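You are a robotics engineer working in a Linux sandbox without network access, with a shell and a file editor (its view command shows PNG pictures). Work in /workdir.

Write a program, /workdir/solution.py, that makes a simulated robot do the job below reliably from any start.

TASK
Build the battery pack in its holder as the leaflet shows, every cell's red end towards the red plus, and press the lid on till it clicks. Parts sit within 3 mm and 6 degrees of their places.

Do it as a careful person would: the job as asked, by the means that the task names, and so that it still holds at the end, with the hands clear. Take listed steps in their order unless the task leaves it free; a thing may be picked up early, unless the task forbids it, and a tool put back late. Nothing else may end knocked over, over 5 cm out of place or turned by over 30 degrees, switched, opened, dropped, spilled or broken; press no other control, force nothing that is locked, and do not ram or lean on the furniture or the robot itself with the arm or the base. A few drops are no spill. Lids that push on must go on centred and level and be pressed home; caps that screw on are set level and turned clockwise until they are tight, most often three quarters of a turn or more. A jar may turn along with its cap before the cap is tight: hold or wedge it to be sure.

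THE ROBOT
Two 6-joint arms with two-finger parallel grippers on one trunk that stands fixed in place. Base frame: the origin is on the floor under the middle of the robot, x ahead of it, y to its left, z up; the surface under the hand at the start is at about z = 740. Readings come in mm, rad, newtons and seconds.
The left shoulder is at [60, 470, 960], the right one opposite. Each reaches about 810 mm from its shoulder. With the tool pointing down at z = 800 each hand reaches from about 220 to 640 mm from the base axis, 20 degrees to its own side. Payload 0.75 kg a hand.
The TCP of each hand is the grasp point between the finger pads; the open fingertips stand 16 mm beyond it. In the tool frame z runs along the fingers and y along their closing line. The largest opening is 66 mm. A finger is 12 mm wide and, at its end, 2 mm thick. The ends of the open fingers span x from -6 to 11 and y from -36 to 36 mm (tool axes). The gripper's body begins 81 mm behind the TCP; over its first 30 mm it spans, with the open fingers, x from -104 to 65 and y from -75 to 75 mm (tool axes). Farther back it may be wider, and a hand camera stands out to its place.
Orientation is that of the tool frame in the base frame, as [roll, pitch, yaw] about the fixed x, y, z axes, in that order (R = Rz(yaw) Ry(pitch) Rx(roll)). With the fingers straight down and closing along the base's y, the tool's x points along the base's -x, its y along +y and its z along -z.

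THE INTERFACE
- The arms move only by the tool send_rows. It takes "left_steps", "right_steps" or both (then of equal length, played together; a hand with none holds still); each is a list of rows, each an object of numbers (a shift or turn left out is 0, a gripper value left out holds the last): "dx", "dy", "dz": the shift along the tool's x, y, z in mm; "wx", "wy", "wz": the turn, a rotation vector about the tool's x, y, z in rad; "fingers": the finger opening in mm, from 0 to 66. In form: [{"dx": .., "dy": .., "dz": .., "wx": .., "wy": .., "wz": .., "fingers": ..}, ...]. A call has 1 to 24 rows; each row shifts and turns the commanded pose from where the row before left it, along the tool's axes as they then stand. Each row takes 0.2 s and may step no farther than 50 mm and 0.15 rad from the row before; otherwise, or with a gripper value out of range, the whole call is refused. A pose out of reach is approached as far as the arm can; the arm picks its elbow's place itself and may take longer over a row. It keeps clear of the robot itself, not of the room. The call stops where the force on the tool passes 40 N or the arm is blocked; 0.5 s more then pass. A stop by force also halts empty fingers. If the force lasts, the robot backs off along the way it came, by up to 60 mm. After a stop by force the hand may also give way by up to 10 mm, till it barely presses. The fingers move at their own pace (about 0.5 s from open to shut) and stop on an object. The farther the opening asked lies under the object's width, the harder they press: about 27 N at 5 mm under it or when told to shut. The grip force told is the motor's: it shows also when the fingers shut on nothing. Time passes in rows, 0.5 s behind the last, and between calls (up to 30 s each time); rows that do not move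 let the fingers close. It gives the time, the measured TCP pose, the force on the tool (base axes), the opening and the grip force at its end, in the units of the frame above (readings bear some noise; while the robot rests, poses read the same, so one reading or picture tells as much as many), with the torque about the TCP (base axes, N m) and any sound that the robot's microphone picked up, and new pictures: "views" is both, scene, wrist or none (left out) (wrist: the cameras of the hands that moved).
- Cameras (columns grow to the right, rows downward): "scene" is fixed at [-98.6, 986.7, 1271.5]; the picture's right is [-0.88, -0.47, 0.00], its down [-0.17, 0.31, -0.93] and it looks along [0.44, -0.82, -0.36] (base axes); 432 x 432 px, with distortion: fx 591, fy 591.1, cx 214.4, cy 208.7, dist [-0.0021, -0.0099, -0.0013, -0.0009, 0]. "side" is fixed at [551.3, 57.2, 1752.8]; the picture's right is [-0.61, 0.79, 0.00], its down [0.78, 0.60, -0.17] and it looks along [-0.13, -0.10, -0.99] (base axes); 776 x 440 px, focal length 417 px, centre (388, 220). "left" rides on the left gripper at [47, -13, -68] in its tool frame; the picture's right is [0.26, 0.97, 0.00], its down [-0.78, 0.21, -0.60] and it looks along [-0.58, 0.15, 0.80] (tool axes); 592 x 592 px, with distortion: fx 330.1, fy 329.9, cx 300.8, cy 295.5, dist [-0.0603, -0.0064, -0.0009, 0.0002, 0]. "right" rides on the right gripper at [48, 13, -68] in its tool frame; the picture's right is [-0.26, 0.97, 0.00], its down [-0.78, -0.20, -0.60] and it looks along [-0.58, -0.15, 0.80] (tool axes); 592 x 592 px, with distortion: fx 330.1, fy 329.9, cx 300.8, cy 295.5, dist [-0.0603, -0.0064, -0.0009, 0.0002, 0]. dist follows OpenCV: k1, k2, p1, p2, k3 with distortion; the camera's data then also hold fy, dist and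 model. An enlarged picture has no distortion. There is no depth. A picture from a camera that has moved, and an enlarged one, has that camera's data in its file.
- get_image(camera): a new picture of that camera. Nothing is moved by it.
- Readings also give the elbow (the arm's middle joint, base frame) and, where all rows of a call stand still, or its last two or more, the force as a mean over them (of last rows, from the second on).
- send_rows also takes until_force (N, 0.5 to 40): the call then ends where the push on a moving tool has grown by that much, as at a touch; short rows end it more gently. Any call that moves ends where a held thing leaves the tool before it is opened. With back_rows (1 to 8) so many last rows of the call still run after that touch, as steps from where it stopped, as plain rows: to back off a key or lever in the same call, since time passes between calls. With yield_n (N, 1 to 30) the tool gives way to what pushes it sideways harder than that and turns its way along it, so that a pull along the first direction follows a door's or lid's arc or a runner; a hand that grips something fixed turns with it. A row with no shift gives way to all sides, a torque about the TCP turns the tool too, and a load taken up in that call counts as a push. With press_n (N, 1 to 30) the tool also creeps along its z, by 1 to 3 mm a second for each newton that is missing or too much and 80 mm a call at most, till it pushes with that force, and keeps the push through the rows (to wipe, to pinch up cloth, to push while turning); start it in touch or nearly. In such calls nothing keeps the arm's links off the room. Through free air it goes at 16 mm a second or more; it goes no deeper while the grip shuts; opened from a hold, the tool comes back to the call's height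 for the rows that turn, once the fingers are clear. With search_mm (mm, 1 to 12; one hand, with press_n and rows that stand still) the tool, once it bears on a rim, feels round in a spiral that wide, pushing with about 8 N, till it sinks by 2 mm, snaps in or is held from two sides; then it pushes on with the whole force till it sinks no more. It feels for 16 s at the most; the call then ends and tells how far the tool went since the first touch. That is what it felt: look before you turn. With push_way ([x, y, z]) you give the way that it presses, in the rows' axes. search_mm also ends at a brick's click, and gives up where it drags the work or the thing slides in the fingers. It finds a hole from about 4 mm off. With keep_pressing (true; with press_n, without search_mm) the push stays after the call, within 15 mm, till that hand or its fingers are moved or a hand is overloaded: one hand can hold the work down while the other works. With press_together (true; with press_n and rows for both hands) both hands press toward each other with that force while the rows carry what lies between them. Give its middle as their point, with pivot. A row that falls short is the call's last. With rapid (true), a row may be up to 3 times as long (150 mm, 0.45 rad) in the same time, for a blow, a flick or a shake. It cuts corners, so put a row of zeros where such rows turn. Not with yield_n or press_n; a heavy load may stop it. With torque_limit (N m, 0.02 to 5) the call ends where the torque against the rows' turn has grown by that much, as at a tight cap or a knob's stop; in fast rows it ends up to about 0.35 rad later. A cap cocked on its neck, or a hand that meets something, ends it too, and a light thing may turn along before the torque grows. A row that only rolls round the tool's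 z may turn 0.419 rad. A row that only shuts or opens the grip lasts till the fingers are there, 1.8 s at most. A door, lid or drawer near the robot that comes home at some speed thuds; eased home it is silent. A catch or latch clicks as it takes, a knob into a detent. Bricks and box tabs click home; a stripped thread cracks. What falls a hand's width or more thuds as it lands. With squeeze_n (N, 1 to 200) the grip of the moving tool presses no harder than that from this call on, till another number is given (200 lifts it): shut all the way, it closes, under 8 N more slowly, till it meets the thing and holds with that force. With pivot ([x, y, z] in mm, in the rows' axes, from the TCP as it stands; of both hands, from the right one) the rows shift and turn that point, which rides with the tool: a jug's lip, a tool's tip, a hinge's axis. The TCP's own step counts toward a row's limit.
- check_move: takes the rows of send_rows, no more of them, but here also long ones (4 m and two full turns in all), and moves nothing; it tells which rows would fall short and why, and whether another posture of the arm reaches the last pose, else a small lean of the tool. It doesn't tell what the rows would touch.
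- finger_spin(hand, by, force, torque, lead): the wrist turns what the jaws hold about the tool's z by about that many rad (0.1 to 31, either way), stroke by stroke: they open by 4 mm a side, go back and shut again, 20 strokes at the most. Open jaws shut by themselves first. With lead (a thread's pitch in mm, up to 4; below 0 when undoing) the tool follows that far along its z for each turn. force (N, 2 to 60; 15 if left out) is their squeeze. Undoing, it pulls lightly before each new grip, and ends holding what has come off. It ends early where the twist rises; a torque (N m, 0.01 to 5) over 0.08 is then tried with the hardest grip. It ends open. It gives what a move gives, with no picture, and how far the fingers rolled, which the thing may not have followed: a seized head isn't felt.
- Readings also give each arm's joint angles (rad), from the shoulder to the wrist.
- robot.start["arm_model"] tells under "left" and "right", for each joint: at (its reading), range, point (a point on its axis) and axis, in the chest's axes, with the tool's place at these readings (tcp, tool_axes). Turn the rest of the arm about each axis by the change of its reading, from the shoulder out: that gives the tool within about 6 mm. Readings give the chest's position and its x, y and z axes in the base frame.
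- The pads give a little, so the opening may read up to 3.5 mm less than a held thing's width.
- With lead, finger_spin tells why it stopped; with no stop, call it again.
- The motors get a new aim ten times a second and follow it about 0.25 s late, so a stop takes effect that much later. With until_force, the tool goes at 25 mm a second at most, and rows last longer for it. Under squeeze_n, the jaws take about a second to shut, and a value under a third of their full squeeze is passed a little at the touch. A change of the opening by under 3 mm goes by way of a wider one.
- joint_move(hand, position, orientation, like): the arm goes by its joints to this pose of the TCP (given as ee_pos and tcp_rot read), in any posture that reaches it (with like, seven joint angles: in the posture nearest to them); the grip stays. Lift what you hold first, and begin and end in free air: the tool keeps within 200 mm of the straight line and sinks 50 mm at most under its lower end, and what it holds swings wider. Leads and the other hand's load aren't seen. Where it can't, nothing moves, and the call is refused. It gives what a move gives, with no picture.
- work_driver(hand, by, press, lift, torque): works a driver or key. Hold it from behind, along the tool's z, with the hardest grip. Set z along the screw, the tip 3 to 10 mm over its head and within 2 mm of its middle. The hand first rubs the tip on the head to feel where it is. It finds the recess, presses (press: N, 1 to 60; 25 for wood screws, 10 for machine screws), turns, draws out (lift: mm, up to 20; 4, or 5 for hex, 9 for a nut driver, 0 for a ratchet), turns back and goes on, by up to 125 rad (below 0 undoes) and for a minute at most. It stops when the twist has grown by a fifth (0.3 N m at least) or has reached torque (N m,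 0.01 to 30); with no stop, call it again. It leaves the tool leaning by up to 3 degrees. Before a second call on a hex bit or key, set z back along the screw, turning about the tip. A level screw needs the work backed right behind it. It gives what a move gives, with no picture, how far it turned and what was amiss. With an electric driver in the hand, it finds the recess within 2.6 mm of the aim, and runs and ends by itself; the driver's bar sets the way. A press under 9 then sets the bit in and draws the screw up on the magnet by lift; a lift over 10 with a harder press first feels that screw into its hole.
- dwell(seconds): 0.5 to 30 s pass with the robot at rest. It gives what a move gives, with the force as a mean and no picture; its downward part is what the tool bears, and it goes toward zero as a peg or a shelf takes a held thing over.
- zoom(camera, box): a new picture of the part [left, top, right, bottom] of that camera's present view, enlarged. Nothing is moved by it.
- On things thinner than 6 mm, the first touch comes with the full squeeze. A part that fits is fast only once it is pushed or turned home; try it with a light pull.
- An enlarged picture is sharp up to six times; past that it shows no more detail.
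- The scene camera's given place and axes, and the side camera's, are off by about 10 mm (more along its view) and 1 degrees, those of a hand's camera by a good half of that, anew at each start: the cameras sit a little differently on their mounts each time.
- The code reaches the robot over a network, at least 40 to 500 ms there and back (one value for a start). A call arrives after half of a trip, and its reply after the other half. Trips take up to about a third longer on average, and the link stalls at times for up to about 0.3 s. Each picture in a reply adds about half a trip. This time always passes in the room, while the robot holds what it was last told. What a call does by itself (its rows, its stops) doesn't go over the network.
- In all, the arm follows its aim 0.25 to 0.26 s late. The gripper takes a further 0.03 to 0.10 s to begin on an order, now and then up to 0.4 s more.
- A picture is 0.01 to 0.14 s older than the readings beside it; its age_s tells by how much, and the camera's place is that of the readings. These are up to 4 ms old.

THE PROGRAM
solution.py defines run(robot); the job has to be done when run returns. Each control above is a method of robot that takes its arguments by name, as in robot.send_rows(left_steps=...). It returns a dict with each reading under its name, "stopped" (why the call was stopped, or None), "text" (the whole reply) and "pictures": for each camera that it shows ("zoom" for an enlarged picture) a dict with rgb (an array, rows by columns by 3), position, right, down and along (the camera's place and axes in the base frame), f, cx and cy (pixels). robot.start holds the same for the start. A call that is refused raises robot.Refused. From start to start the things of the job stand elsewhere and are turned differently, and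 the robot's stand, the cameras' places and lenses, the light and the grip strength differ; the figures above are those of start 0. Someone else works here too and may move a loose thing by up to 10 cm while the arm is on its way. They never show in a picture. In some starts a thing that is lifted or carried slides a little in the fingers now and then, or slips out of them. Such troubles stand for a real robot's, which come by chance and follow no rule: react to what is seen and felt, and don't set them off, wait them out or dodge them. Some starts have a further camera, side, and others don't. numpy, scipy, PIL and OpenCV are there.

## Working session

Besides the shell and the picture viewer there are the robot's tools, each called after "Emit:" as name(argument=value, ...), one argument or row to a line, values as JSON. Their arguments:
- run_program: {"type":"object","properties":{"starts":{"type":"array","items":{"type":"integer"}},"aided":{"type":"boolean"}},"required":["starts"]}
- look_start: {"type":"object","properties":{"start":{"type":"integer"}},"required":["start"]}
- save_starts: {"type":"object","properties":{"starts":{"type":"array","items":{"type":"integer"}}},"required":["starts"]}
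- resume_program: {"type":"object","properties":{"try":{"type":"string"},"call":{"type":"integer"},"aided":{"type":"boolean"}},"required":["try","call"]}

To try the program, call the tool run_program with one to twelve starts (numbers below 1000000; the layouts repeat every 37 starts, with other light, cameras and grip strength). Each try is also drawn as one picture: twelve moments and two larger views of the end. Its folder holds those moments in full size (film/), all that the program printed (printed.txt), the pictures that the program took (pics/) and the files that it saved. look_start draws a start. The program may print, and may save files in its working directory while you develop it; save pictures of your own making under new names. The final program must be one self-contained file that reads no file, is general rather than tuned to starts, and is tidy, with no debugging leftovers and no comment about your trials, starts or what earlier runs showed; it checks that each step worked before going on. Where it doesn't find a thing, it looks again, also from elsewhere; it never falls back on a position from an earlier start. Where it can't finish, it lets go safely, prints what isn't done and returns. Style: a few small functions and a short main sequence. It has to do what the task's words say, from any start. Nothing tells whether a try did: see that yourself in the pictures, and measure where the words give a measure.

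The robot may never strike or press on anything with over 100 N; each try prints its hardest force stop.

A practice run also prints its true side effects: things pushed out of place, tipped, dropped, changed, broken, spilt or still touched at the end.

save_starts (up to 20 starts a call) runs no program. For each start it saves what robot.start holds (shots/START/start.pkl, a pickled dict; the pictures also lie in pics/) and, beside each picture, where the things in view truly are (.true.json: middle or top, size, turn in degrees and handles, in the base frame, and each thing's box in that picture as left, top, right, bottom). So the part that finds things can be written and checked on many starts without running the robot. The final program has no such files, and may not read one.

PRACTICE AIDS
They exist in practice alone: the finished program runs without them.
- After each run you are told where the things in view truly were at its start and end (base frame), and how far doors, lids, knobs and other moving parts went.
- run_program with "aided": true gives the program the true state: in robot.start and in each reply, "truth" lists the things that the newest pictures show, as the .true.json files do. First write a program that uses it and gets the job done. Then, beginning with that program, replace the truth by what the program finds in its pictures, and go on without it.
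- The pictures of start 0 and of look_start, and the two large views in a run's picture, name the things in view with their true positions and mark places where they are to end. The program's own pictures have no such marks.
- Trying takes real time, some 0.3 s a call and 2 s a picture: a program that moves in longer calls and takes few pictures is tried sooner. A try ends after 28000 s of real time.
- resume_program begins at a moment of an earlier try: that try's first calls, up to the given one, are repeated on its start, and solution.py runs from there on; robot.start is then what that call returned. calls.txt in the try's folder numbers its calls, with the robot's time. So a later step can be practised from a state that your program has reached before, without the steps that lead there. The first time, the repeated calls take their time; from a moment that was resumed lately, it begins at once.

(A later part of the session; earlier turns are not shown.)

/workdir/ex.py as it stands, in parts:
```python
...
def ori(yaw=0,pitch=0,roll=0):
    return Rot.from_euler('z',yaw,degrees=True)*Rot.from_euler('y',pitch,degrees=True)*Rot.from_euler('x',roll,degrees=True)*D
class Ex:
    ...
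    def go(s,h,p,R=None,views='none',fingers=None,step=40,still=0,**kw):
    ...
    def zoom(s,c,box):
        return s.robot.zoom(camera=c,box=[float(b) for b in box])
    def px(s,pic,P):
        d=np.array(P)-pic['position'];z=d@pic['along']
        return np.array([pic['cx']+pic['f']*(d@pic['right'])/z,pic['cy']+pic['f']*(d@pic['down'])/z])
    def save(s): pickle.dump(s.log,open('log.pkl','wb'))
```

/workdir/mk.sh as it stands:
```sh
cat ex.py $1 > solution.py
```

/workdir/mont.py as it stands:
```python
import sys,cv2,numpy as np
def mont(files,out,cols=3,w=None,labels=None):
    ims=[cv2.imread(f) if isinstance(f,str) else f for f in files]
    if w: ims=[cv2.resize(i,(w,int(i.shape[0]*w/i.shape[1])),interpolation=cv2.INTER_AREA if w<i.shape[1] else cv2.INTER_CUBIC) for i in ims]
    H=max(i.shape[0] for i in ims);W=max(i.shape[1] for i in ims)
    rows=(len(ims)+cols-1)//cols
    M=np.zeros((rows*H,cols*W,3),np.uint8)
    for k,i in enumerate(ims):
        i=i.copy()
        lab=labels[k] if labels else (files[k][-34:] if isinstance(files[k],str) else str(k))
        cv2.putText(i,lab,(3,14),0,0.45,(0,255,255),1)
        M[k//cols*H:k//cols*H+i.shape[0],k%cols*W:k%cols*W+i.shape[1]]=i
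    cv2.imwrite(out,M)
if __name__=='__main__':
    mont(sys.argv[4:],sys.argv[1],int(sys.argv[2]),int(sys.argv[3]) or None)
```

Emit:
run_program(
  starts=[1],
)

```text
start 1: the program ran to its end; ended at 5 s after 8 calls; force stops 0; side effects: none; picture: runs/005_start1/film.png
truly, at the start (base frame, mm): grey pack shell middle [418.0, 48.0, 746.0], turned 78.0 degrees; nickel contact plate middle [517.0, 360.0, 755.0], turned -90.0 degrees; nickel contact plate middle [517.0, 320.0, 755.0], turned -90.0 degrees; nickel contact plate middle [517.0, 280.0, 755.0], turned -90.0 degrees; nickel contact plate middle [517.0, 240.0, 755.0], turned -90.0 degrees; green guard board middle [572.0, 300.0, 755.0], turned -90.0 degrees; blue pack connector middle [449.0, 340.0, 749.0], turned -56.0 degrees; white thermal cutout middle [468.0, 191.0, 748.0], turned 153.0 degrees; lithium cell middle [514.0, -187.0, 755.0], turned -92.0 degrees; lithium cell middle [511.0, -271.0, 755.0], turned 88.0 degrees; lithium cell middle [552.0, -188.0, 755.0], turned -92.0 degrees; lithium cell middle [549.0, -272.0, 755.0], turned -92.0 degrees; lithium cell middle [590.0, -190.0, 755.0], turned 88.0 degrees; lithium cell middle [587.0, -274.0, 755.0], turned -92.0 degrees; lithium cell middle [628.0, -191.0, 755.0], turned 88.0 degrees; lithium cell middle [625.0, -275.0, 755.0], turned -92.0 degrees
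truly, at the end (base frame, mm): grey pack shell middle [418.0, 48.0, 746.0], turned 78.0 degrees; nickel contact plate middle [517.0, 360.0, 755.0], turned -90.0 degrees; nickel contact plate middle [517.0, 320.0, 755.0], turned -90.0 degrees; nickel contact plate middle [517.0, 280.0, 755.0], turned -90.0 degrees; nickel contact plate middle [517.0, 240.0, 755.0], turned -90.0 degrees; green guard board middle [572.0, 300.0, 755.0], turned -90.0 degrees; blue pack connector middle [449.0, 340.0, 749.0], turned -56.0 degrees; white thermal cutout middle [468.0, 191.0, 748.0], turned 153.0 degrees; lithium cell middle [514.0, -187.0, 755.0], turned -92.0 degrees; lithium cell middle [511.0, -271.0, 755.0], turned 88.0 degrees; lithium cell middle [552.0, -188.0, 755.0], turned -92.0 degrees; lithium cell middle [549.0, -272.0, 755.0], turned -92.0 degrees; lithium cell middle [590.0, -190.0, 755.0], turned 88.0 degrees; lithium cell middle [587.0, -274.0, 755.0], turned -92.0 degrees; lithium cell middle [628.0, -191.0, 755.0], turned 88.0 degrees; lithium cell middle [625.0, -275.0, 755.0], turned -92.0 degrees
left cmd [520.  60. 960.] err [-69.5   8.7  31.7] [-0.09  0.11 -0.09] F [-4.0, 3.7, 0.7] op 65.9 None
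left cmd [600.  60. 940.] err [-147.8    8.8   50.5] [-0.21 -0.11 -0.09] F [1.0, -1.4, 3.5] op 65.9 None
left cmd [600.  20. 940.] err [-145.8   11.3   31.2] [1.33 1.71 0.06] F [14.2, -21.4, 1.9] op 65.9 None
t: 4.9
left_ee_pos: [454.2, 31.3, 971.2]
left_tcp_rot: [3.112, 0.668, 3.124]
left_force: [14.2, -21.4, 1.9]
left_moment: [0.12, 0.18, 0.12]
left_opening: 65.9
left_gripper_force: 0.0
left_joint angles: [1.023, 0.614, 0.0, 1.1, -0.634, 1.143, 1.201]
left_elbow: [176.0, 280.9, 1170.9]
right_ee_pos: [377.8, -180.0, 1010.3]
right_tcp_rot: [-3.133, -0.007, -3.14]
right_force: [-2.9, -2.6, -3.0]
right_moment: [0.14, -0.19, -0.01]
right_opening: 65.9
right_gripper_force: 0.0
right_joint angles: [0.74, 0.257, 0.0, 1.398, 0.0, 1.499, 0.738]
right_elbow: [159.0, -380.0, 1235.0]
left joints allow a turn about the tool's z of: [4.189, -1.745]
chest position: [0.2, 0.0, 959.9]
chest axes: [[1.0, 0.0, 0.0], [0.0, 1.0, 0.0], [0.0, 0.0, 1.0]]
```

```bash
cd /workdir; python3 mont.py tmp/m.png 2 0 runs/005_start1/pics/00[1-5]_zoom.png
```

```text
(no output)
```

View /workdir/tmp/m.png

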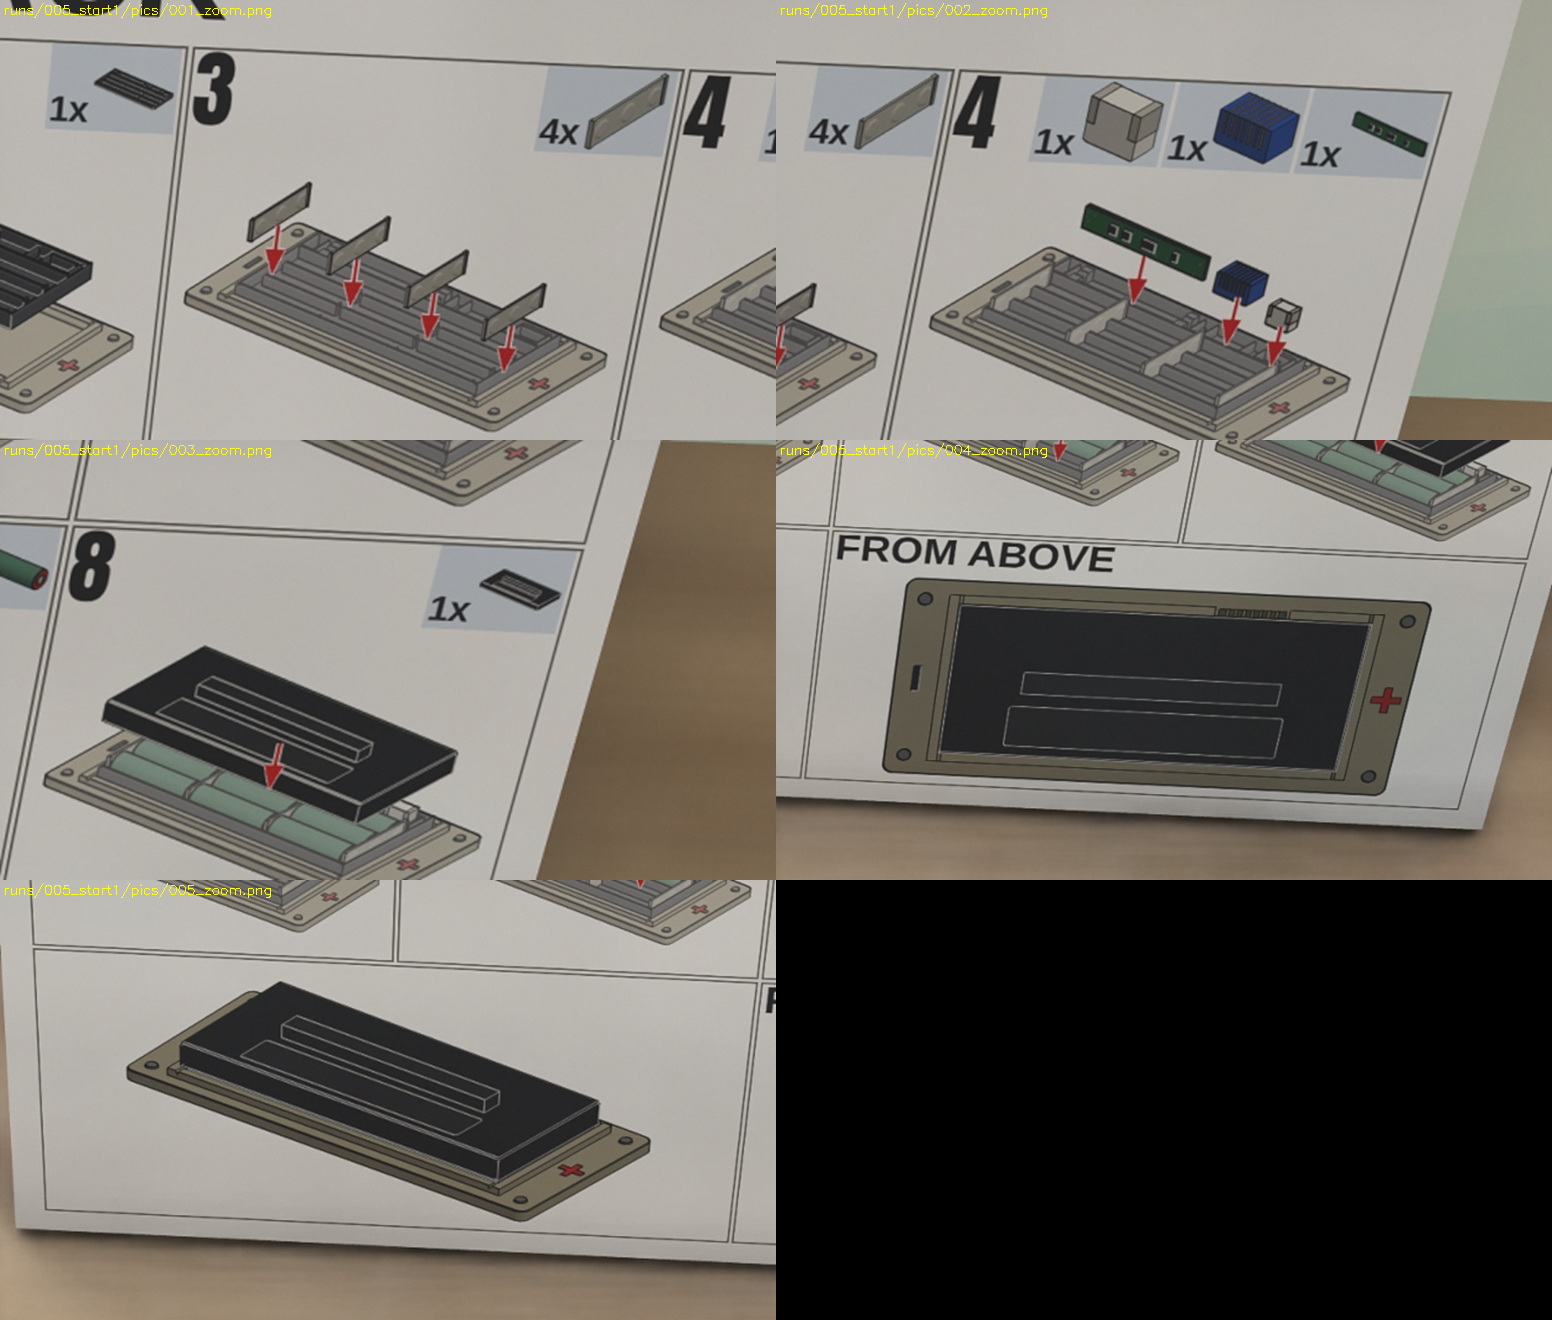

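```bash
cd /workdir; cat >> ex.py <<'E'
    def lookat(s,h,P,w):
        pic=s.lastpic
        c=s.px(pic,P);z=(np.array(P)-pic['position'])@pic['along'];hw=w/2*pic['f']/z
        hw=min(hw,295);c=np.clip(c,hw,591-hw)
        return s.zoom(h,[c[0]-hw,c[1]-hw,c[0]+hw,c[1]+hw])
    def view(s,h,P,dist,R,off=(0,0)):
        cam=np.array([47,-13 if h=='left' else 13,-68.]);d=np.array([-0.28,0.1 if h=='left' else -0.1,0.95])
        r=s.go(h,np.array(P)-R.apply(cam+d*dist),R,views='wrist');s.lastpic=r['pictures'][h]
E
cat > e1.py <<'E'
def run(robot):
    e=Ex(robot)
    e.go('right',[330,-330,1000])
    S=np.array([317,85,746.])
    e.view('left',S,230,ori(0,10))
    for dy in(-70,0,70): e.lookat('left',S+[0,dy,0],110)
    e.view('left',S+[20,-60,0],150,ori(0,0))
    for dy in(-85,-30): e.lookat('left',S+[30,dy,0],65)
    e.view('left',S+[20,60,0],150,ori(0,0))
    for dy in(85,30): e.lookat('left',S+[30,dy,0],65)
    e.view('left',[430,300,750],200,ori(0,0))
    e.lookat('left',[430,300,750],170)
    e.lookat('left',[417,280,750],80)
    e.lookat('left',[472,300,750],120)
    e.view('left',[320,300,750],170,ori(0,0))
    e.lookat('left',[298,283,749],60)
    e.lookat('left',[355,327,748],60)
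    e.view('left',[440,50,750],220,ori(0,-10))
    e.save()
E
sh mk.sh e1.py
```

```text
(no output)
```

Emit:
run_program(
  starts=[30],
)

```text
start 30: the program ran to its end; ended at 20 s after 19 calls; force stops 0; side effects: none; picture: runs/006_start30/film.png
truly, at the start (base frame, mm): grey pack shell middle [317.0, 85.0, 746.0], turned -86.0 degrees; nickel contact plate middle [417.0, 360.0, 755.0], turned -90.0 degrees; nickel contact plate middle [417.0, 320.0, 755.0], turned -90.0 degrees; nickel contact plate middle [417.0, 280.0, 755.0], turned -90.0 degrees; nickel contact plate middle [417.0, 240.0, 755.0], turned -90.0 degrees; green guard board middle [472.0, 300.0, 755.0], turned -90.0 degrees; blue pack connector middle [298.0, 283.0, 749.0], turned -166.0 degrees; white thermal cutout middle [355.0, 327.0, 748.0], turned 103.0 degrees; lithium cell middle [269.0, -197.0, 755.0], turned -85.0 degrees; lithium cell middle [276.0, -281.0, 755.0], turned 95.0 degrees; lithium cell middle [307.0, -194.0, 755.0], turned -85.0 degrees; lithium cell middle [314.0, -278.0, 755.0], turned -85.0 degrees; lithium cell middle [345.0, -191.0, 755.0], turned 95.0 degrees; lithium cell middle [351.0, -275.0, 755.0], turned -85.0 degrees; lithium cell middle [383.0, -188.0, 755.0], turned 95.0 degrees; lithium cell middle [389.0, -272.0, 755.0], turned -85.0 degrees
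truly, at the end (base frame, mm): grey pack shell middle [284.0, 149.0, 746.0], turned -86.0 degrees; nickel contact plate middle [417.0, 360.0, 755.0], turned -90.0 degrees; nickel contact plate middle [417.0, 320.0, 755.0], turned -90.0 degrees; nickel contact plate middle [417.0, 280.0, 755.0], turned -90.0 degrees; nickel contact plate middle [417.0, 240.0, 755.0], turned -90.0 degrees; green guard board middle [472.0, 300.0, 755.0], turned -90.0 degrees; blue pack connector middle [298.0, 283.0, 749.0], turned -166.0 degrees; white thermal cutout middle [355.0, 327.0, 748.0], turned 103.0 degrees; lithium cell middle [269.0, -197.0, 755.0], turned -85.0 degrees; lithium cell middle [276.0, -281.0, 755.0], turned 95.0 degrees; lithium cell middle [307.0, -194.0, 755.0], turned -85.0 degrees; lithium cell middle [314.0, -278.0, 755.0], turned -85.0 degrees; lithium cell middle [345.0, -191.0, 755.0], turned 95.0 degrees; lithium cell middle [351.0, -275.0, 755.0], turned -85.0 degrees; lithium cell middle [383.0, -188.0, 755.0], turned 95.0 degrees; lithium cell middle [389.0, -272.0, 755.0], turned -85.0 degrees
right cmd [ 330. -330. 1000.] err [-0.7  1.9 -3.4] [0.11 0.57 0.06] F [11.3, 6.3, 3.5] op 66.0 None
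left cmd [326.   75.  897.2] err [2.  0.2 7.7] [-0.66 -0.83 -0.21] F [1.2, -2.9, 5.5] op 66.0 None
left cmd [342.   23.  820.5] err [1.  2.  3.4] [0.09 0.11 0.21] F [-10.1, 16.8, 1.3] op 66.0 None
left cmd [342.  143.  820.5] err [-2.  -1.3 -8.7] [0.89 0.57 0.2 ] F [10.2, -11.4, -5.2] op 66.0 None
left cmd [421. 293. 872.] err [ -4.1  -0.9 -12. ] [0.32 1.43 0.09] F [1.5, -1.7, -7.2] op 66.0 None
left cmd [319.4 296.  843.5] err [ 2.  -0.7 -3.2] [0.09 0.57 0.09] F [10.5, -6.5, -4.6] op 66.0 None
left cmd [401.1  41.  886.3] err [0.1 2.7 3.1] [-0.2  -0.08 -0.24] F [-11.1, 15.9, -1.9] op 66.0 None
```

```bash
cd /workdir; ls runs/006_start30/pics/*.png; python3 mont.py tmp/m.png 3 0 runs/006_start30/pics/00[2-9]_*.png runs/006_start30/pics/01[01]_*.png
```

```text
runs/006_start30/pics/000_left.png
runs/006_start30/pics/000_right.png
runs/006_start30/pics/000_scene.png
runs/006_start30/pics/000_side.png
runs/006_start30/pics/002_left.png
runs/006_start30/pics/003_zoom.png
runs/006_start30/pics/004_zoom.png
runs/006_start30/pics/005_zoom.png
runs/006_start30/pics/006_left.png
runs/006_start30/pics/008_zoom.png
runs/006_start30/pics/009_zoom.png
runs/006_start30/pics/010_left.png
runs/006_start30/pics/011_zoom.png
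runs/006_start30/pics/012_zoom.png
runs/006_start30/pics/013_left.png
runs/006_start30/pics/015_zoom.png
runs/006_start30/pics/016_zoom.png
runs/006_start30/pics/017_zoom.png
runs/006_start30/pics/018_left.png
runs/006_start30/pics/019_zoom.png
runs/006_start30/pics/020_zoom.png
runs/006_start30/pics/021_left.png
```

View /workdir/tmp/m.png

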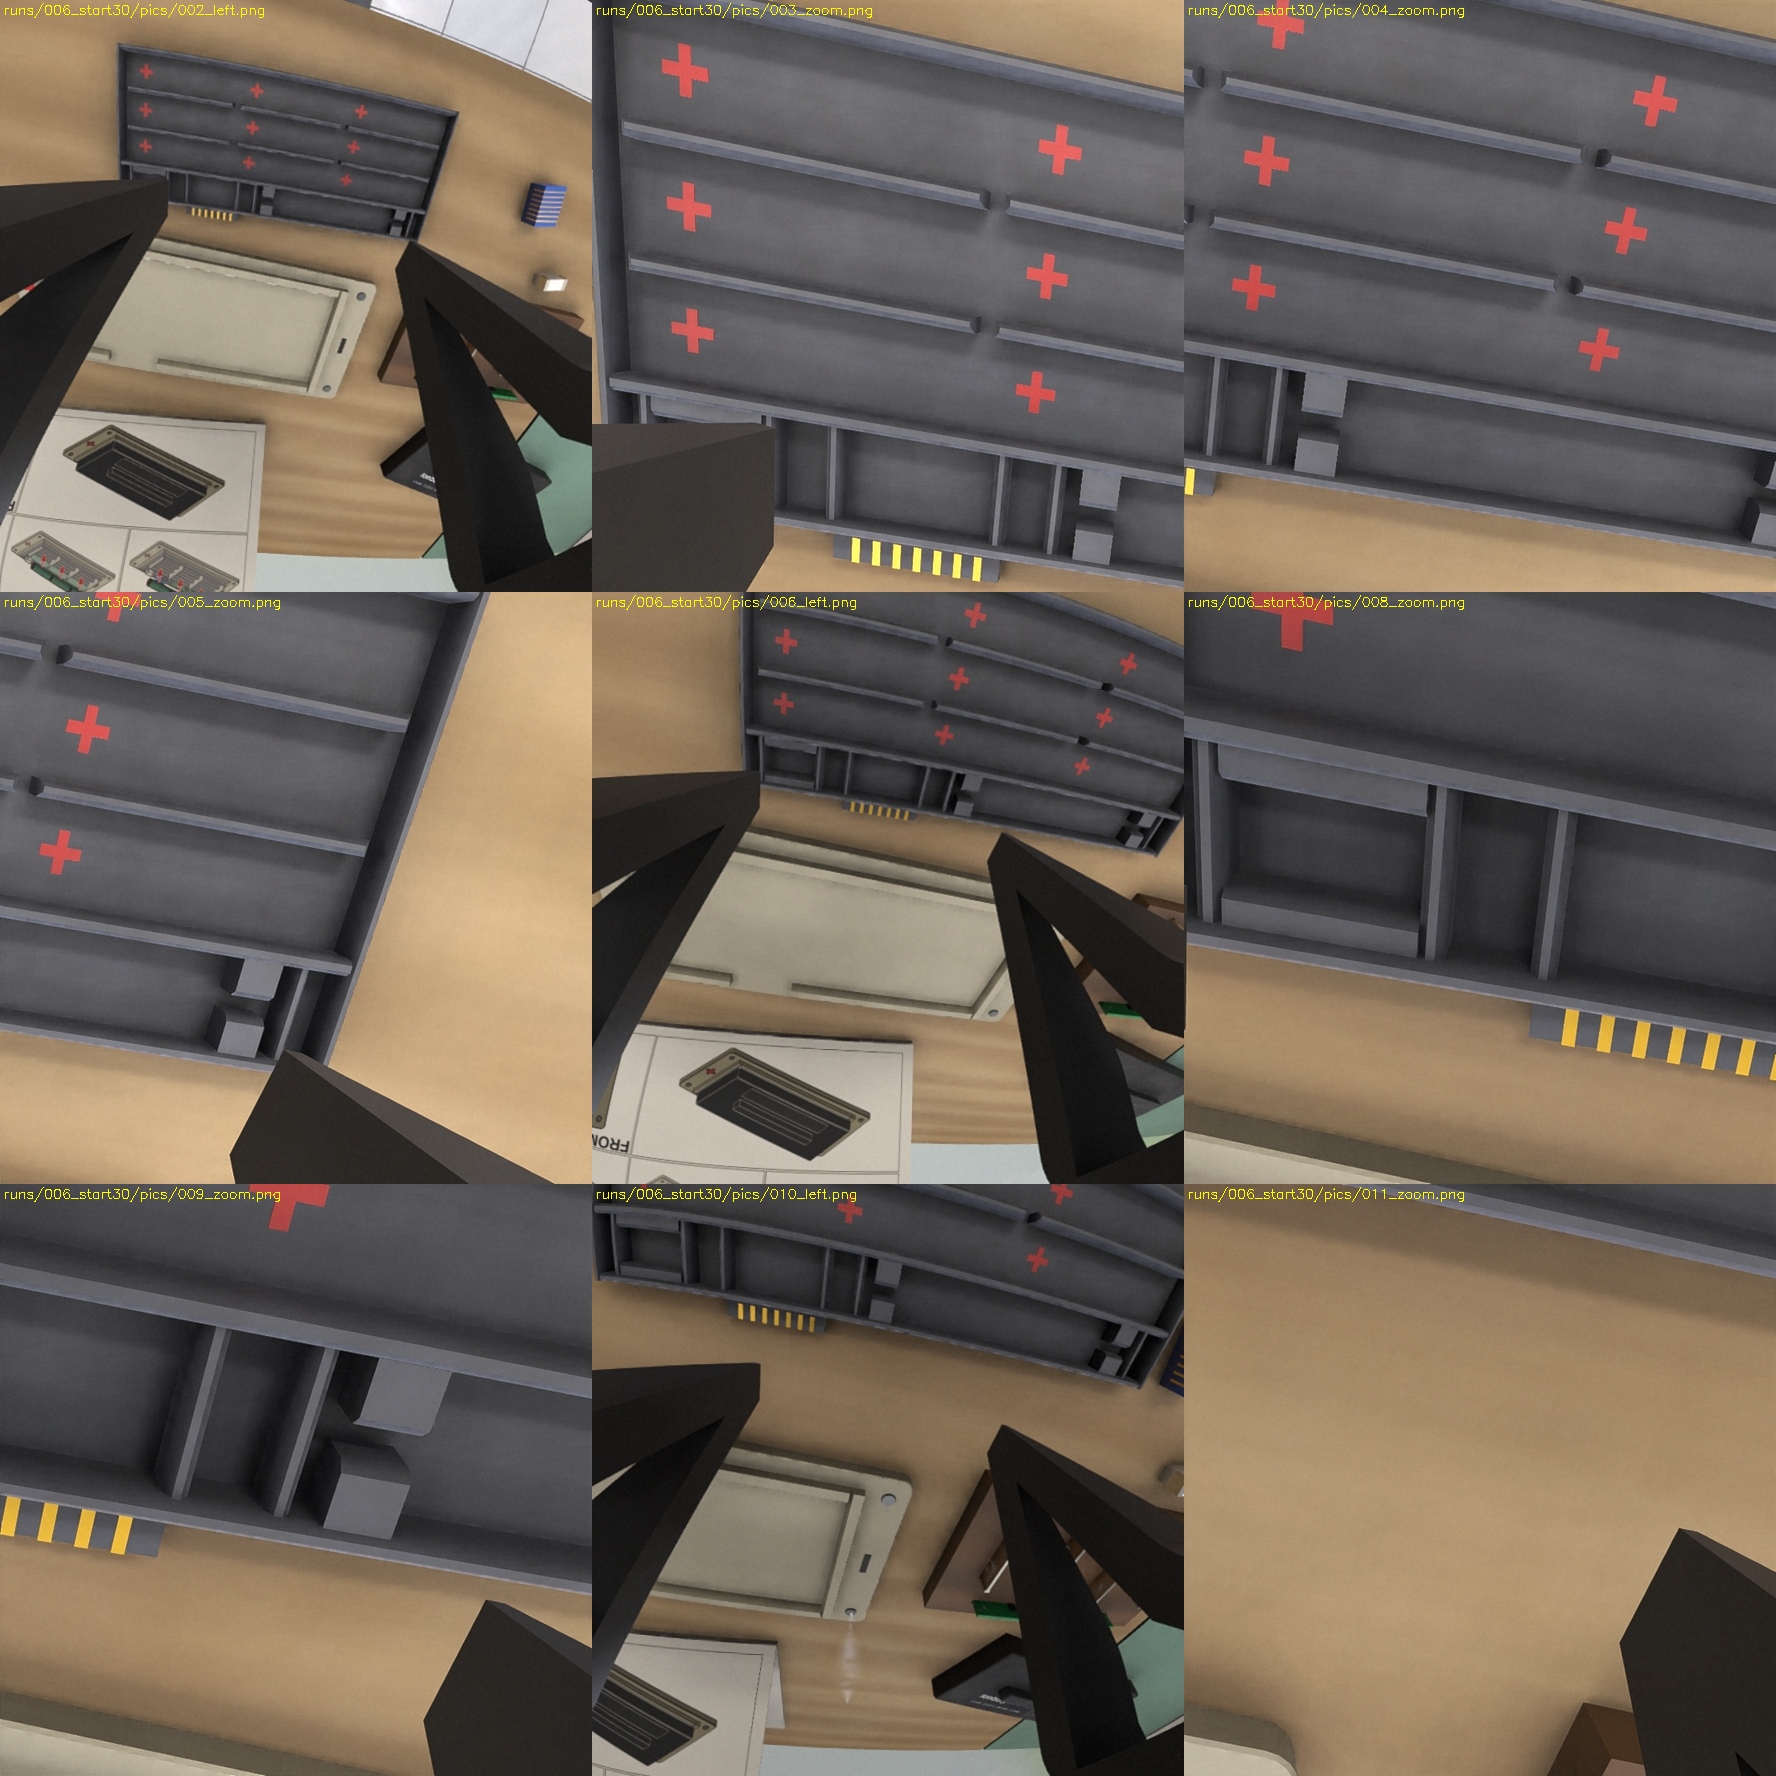

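```bash
cd /workdir; python3 mont.py tmp/m.png 3 0 runs/006_start30/pics/01[5679]_*.png runs/006_start30/pics/02*.png
```

```text
(no output)
```

View /workdir/tmp/m.png

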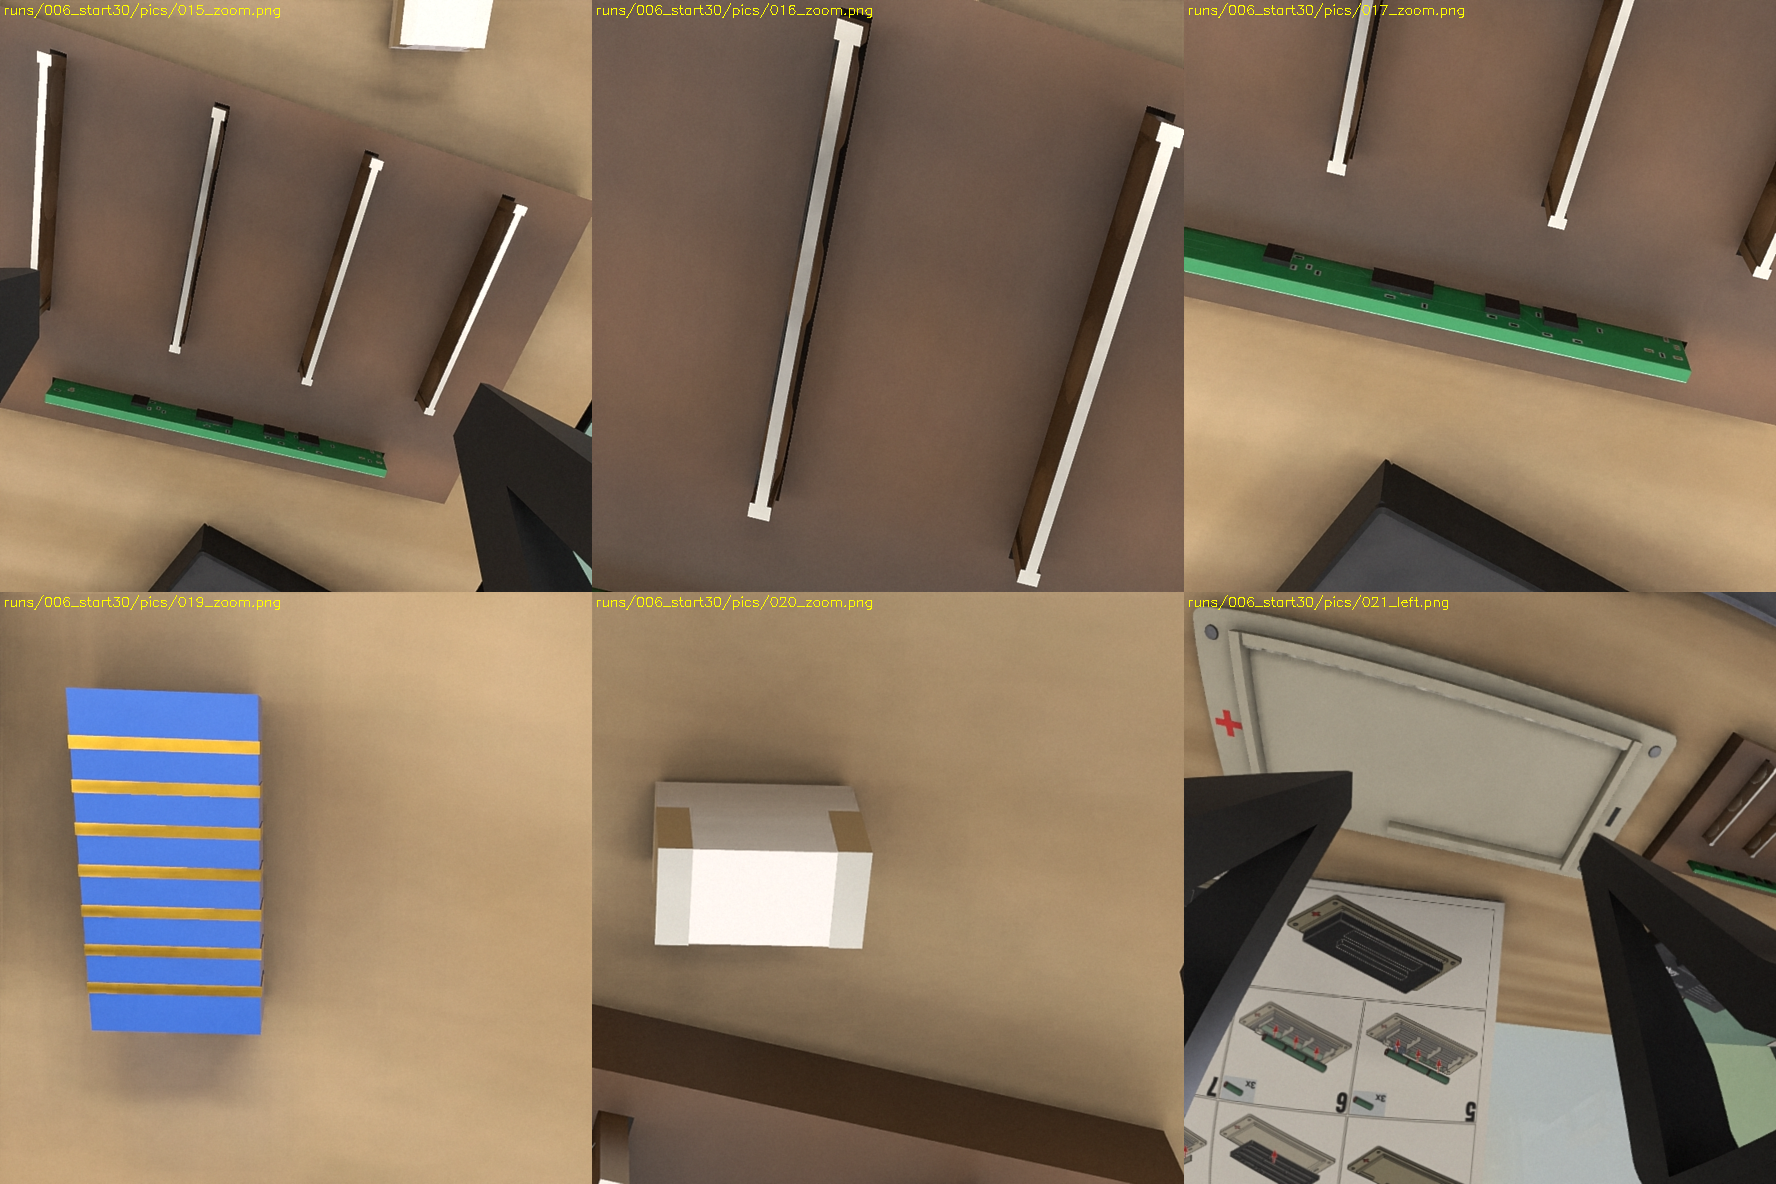

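```bash
cd /workdir; cat > top.py <<'E'
import pickle,numpy as np,cv2
from mont import mont
def proj(p,P):
    d=P-p['position'];z=d@p['along'];x=(d@p['right'])/z;y=(d@p['down'])/z
    if 'dist' in p:
        k1,k2,p1,p2,k3=p['dist'];r2=x*x+y*y;f=1+k1*r2+k2*r2*r2
        x,y=x*f+2*p1*x*y+p2*(r2+2*x*x),y*f+p1*(r2+2*y*y)+2*p2*x*y
    return p['cx']+p['f']*x,p['cy']+p.get('fy',p['f'])*y
if __name__=='__main__':
  ims=[]
  for s in range(37):
    st=pickle.load(open(f'shots/{s}/start.pkl','rb'));p=st['pictures']['side']
    X,Y=np.meshgrid(np.arange(850,200,-2.),np.arange(560,-500,-2.),indexing='ij')
    u,v=proj(p,np.stack([X,Y,X*0+748],-1))
    im=cv2.remap(p['rgb'][...,::-1].copy(),u.astype('f4'),v.astype('f4'),cv2.INTER_CUBIC)
    for sy in(470,-470):
        cv2.circle(im,(int((560-sy)/2),int((850-60)/2)),300,(0,255,255),1)
    for x in range(300,850,100): cv2.line(im,(0,(850-x)//2),(8,(850-x)//2),(255,255,255))
    ims.append(im)
  mont(ims[:20],'tmp/m.png',4,labels=[str(i) for i in range(20)])
  mont(ims[20:],'tmp/m2.png',4,labels=[str(i) for i in range(20,37)])
E
python3 top.py
```

```text
(no output)
```

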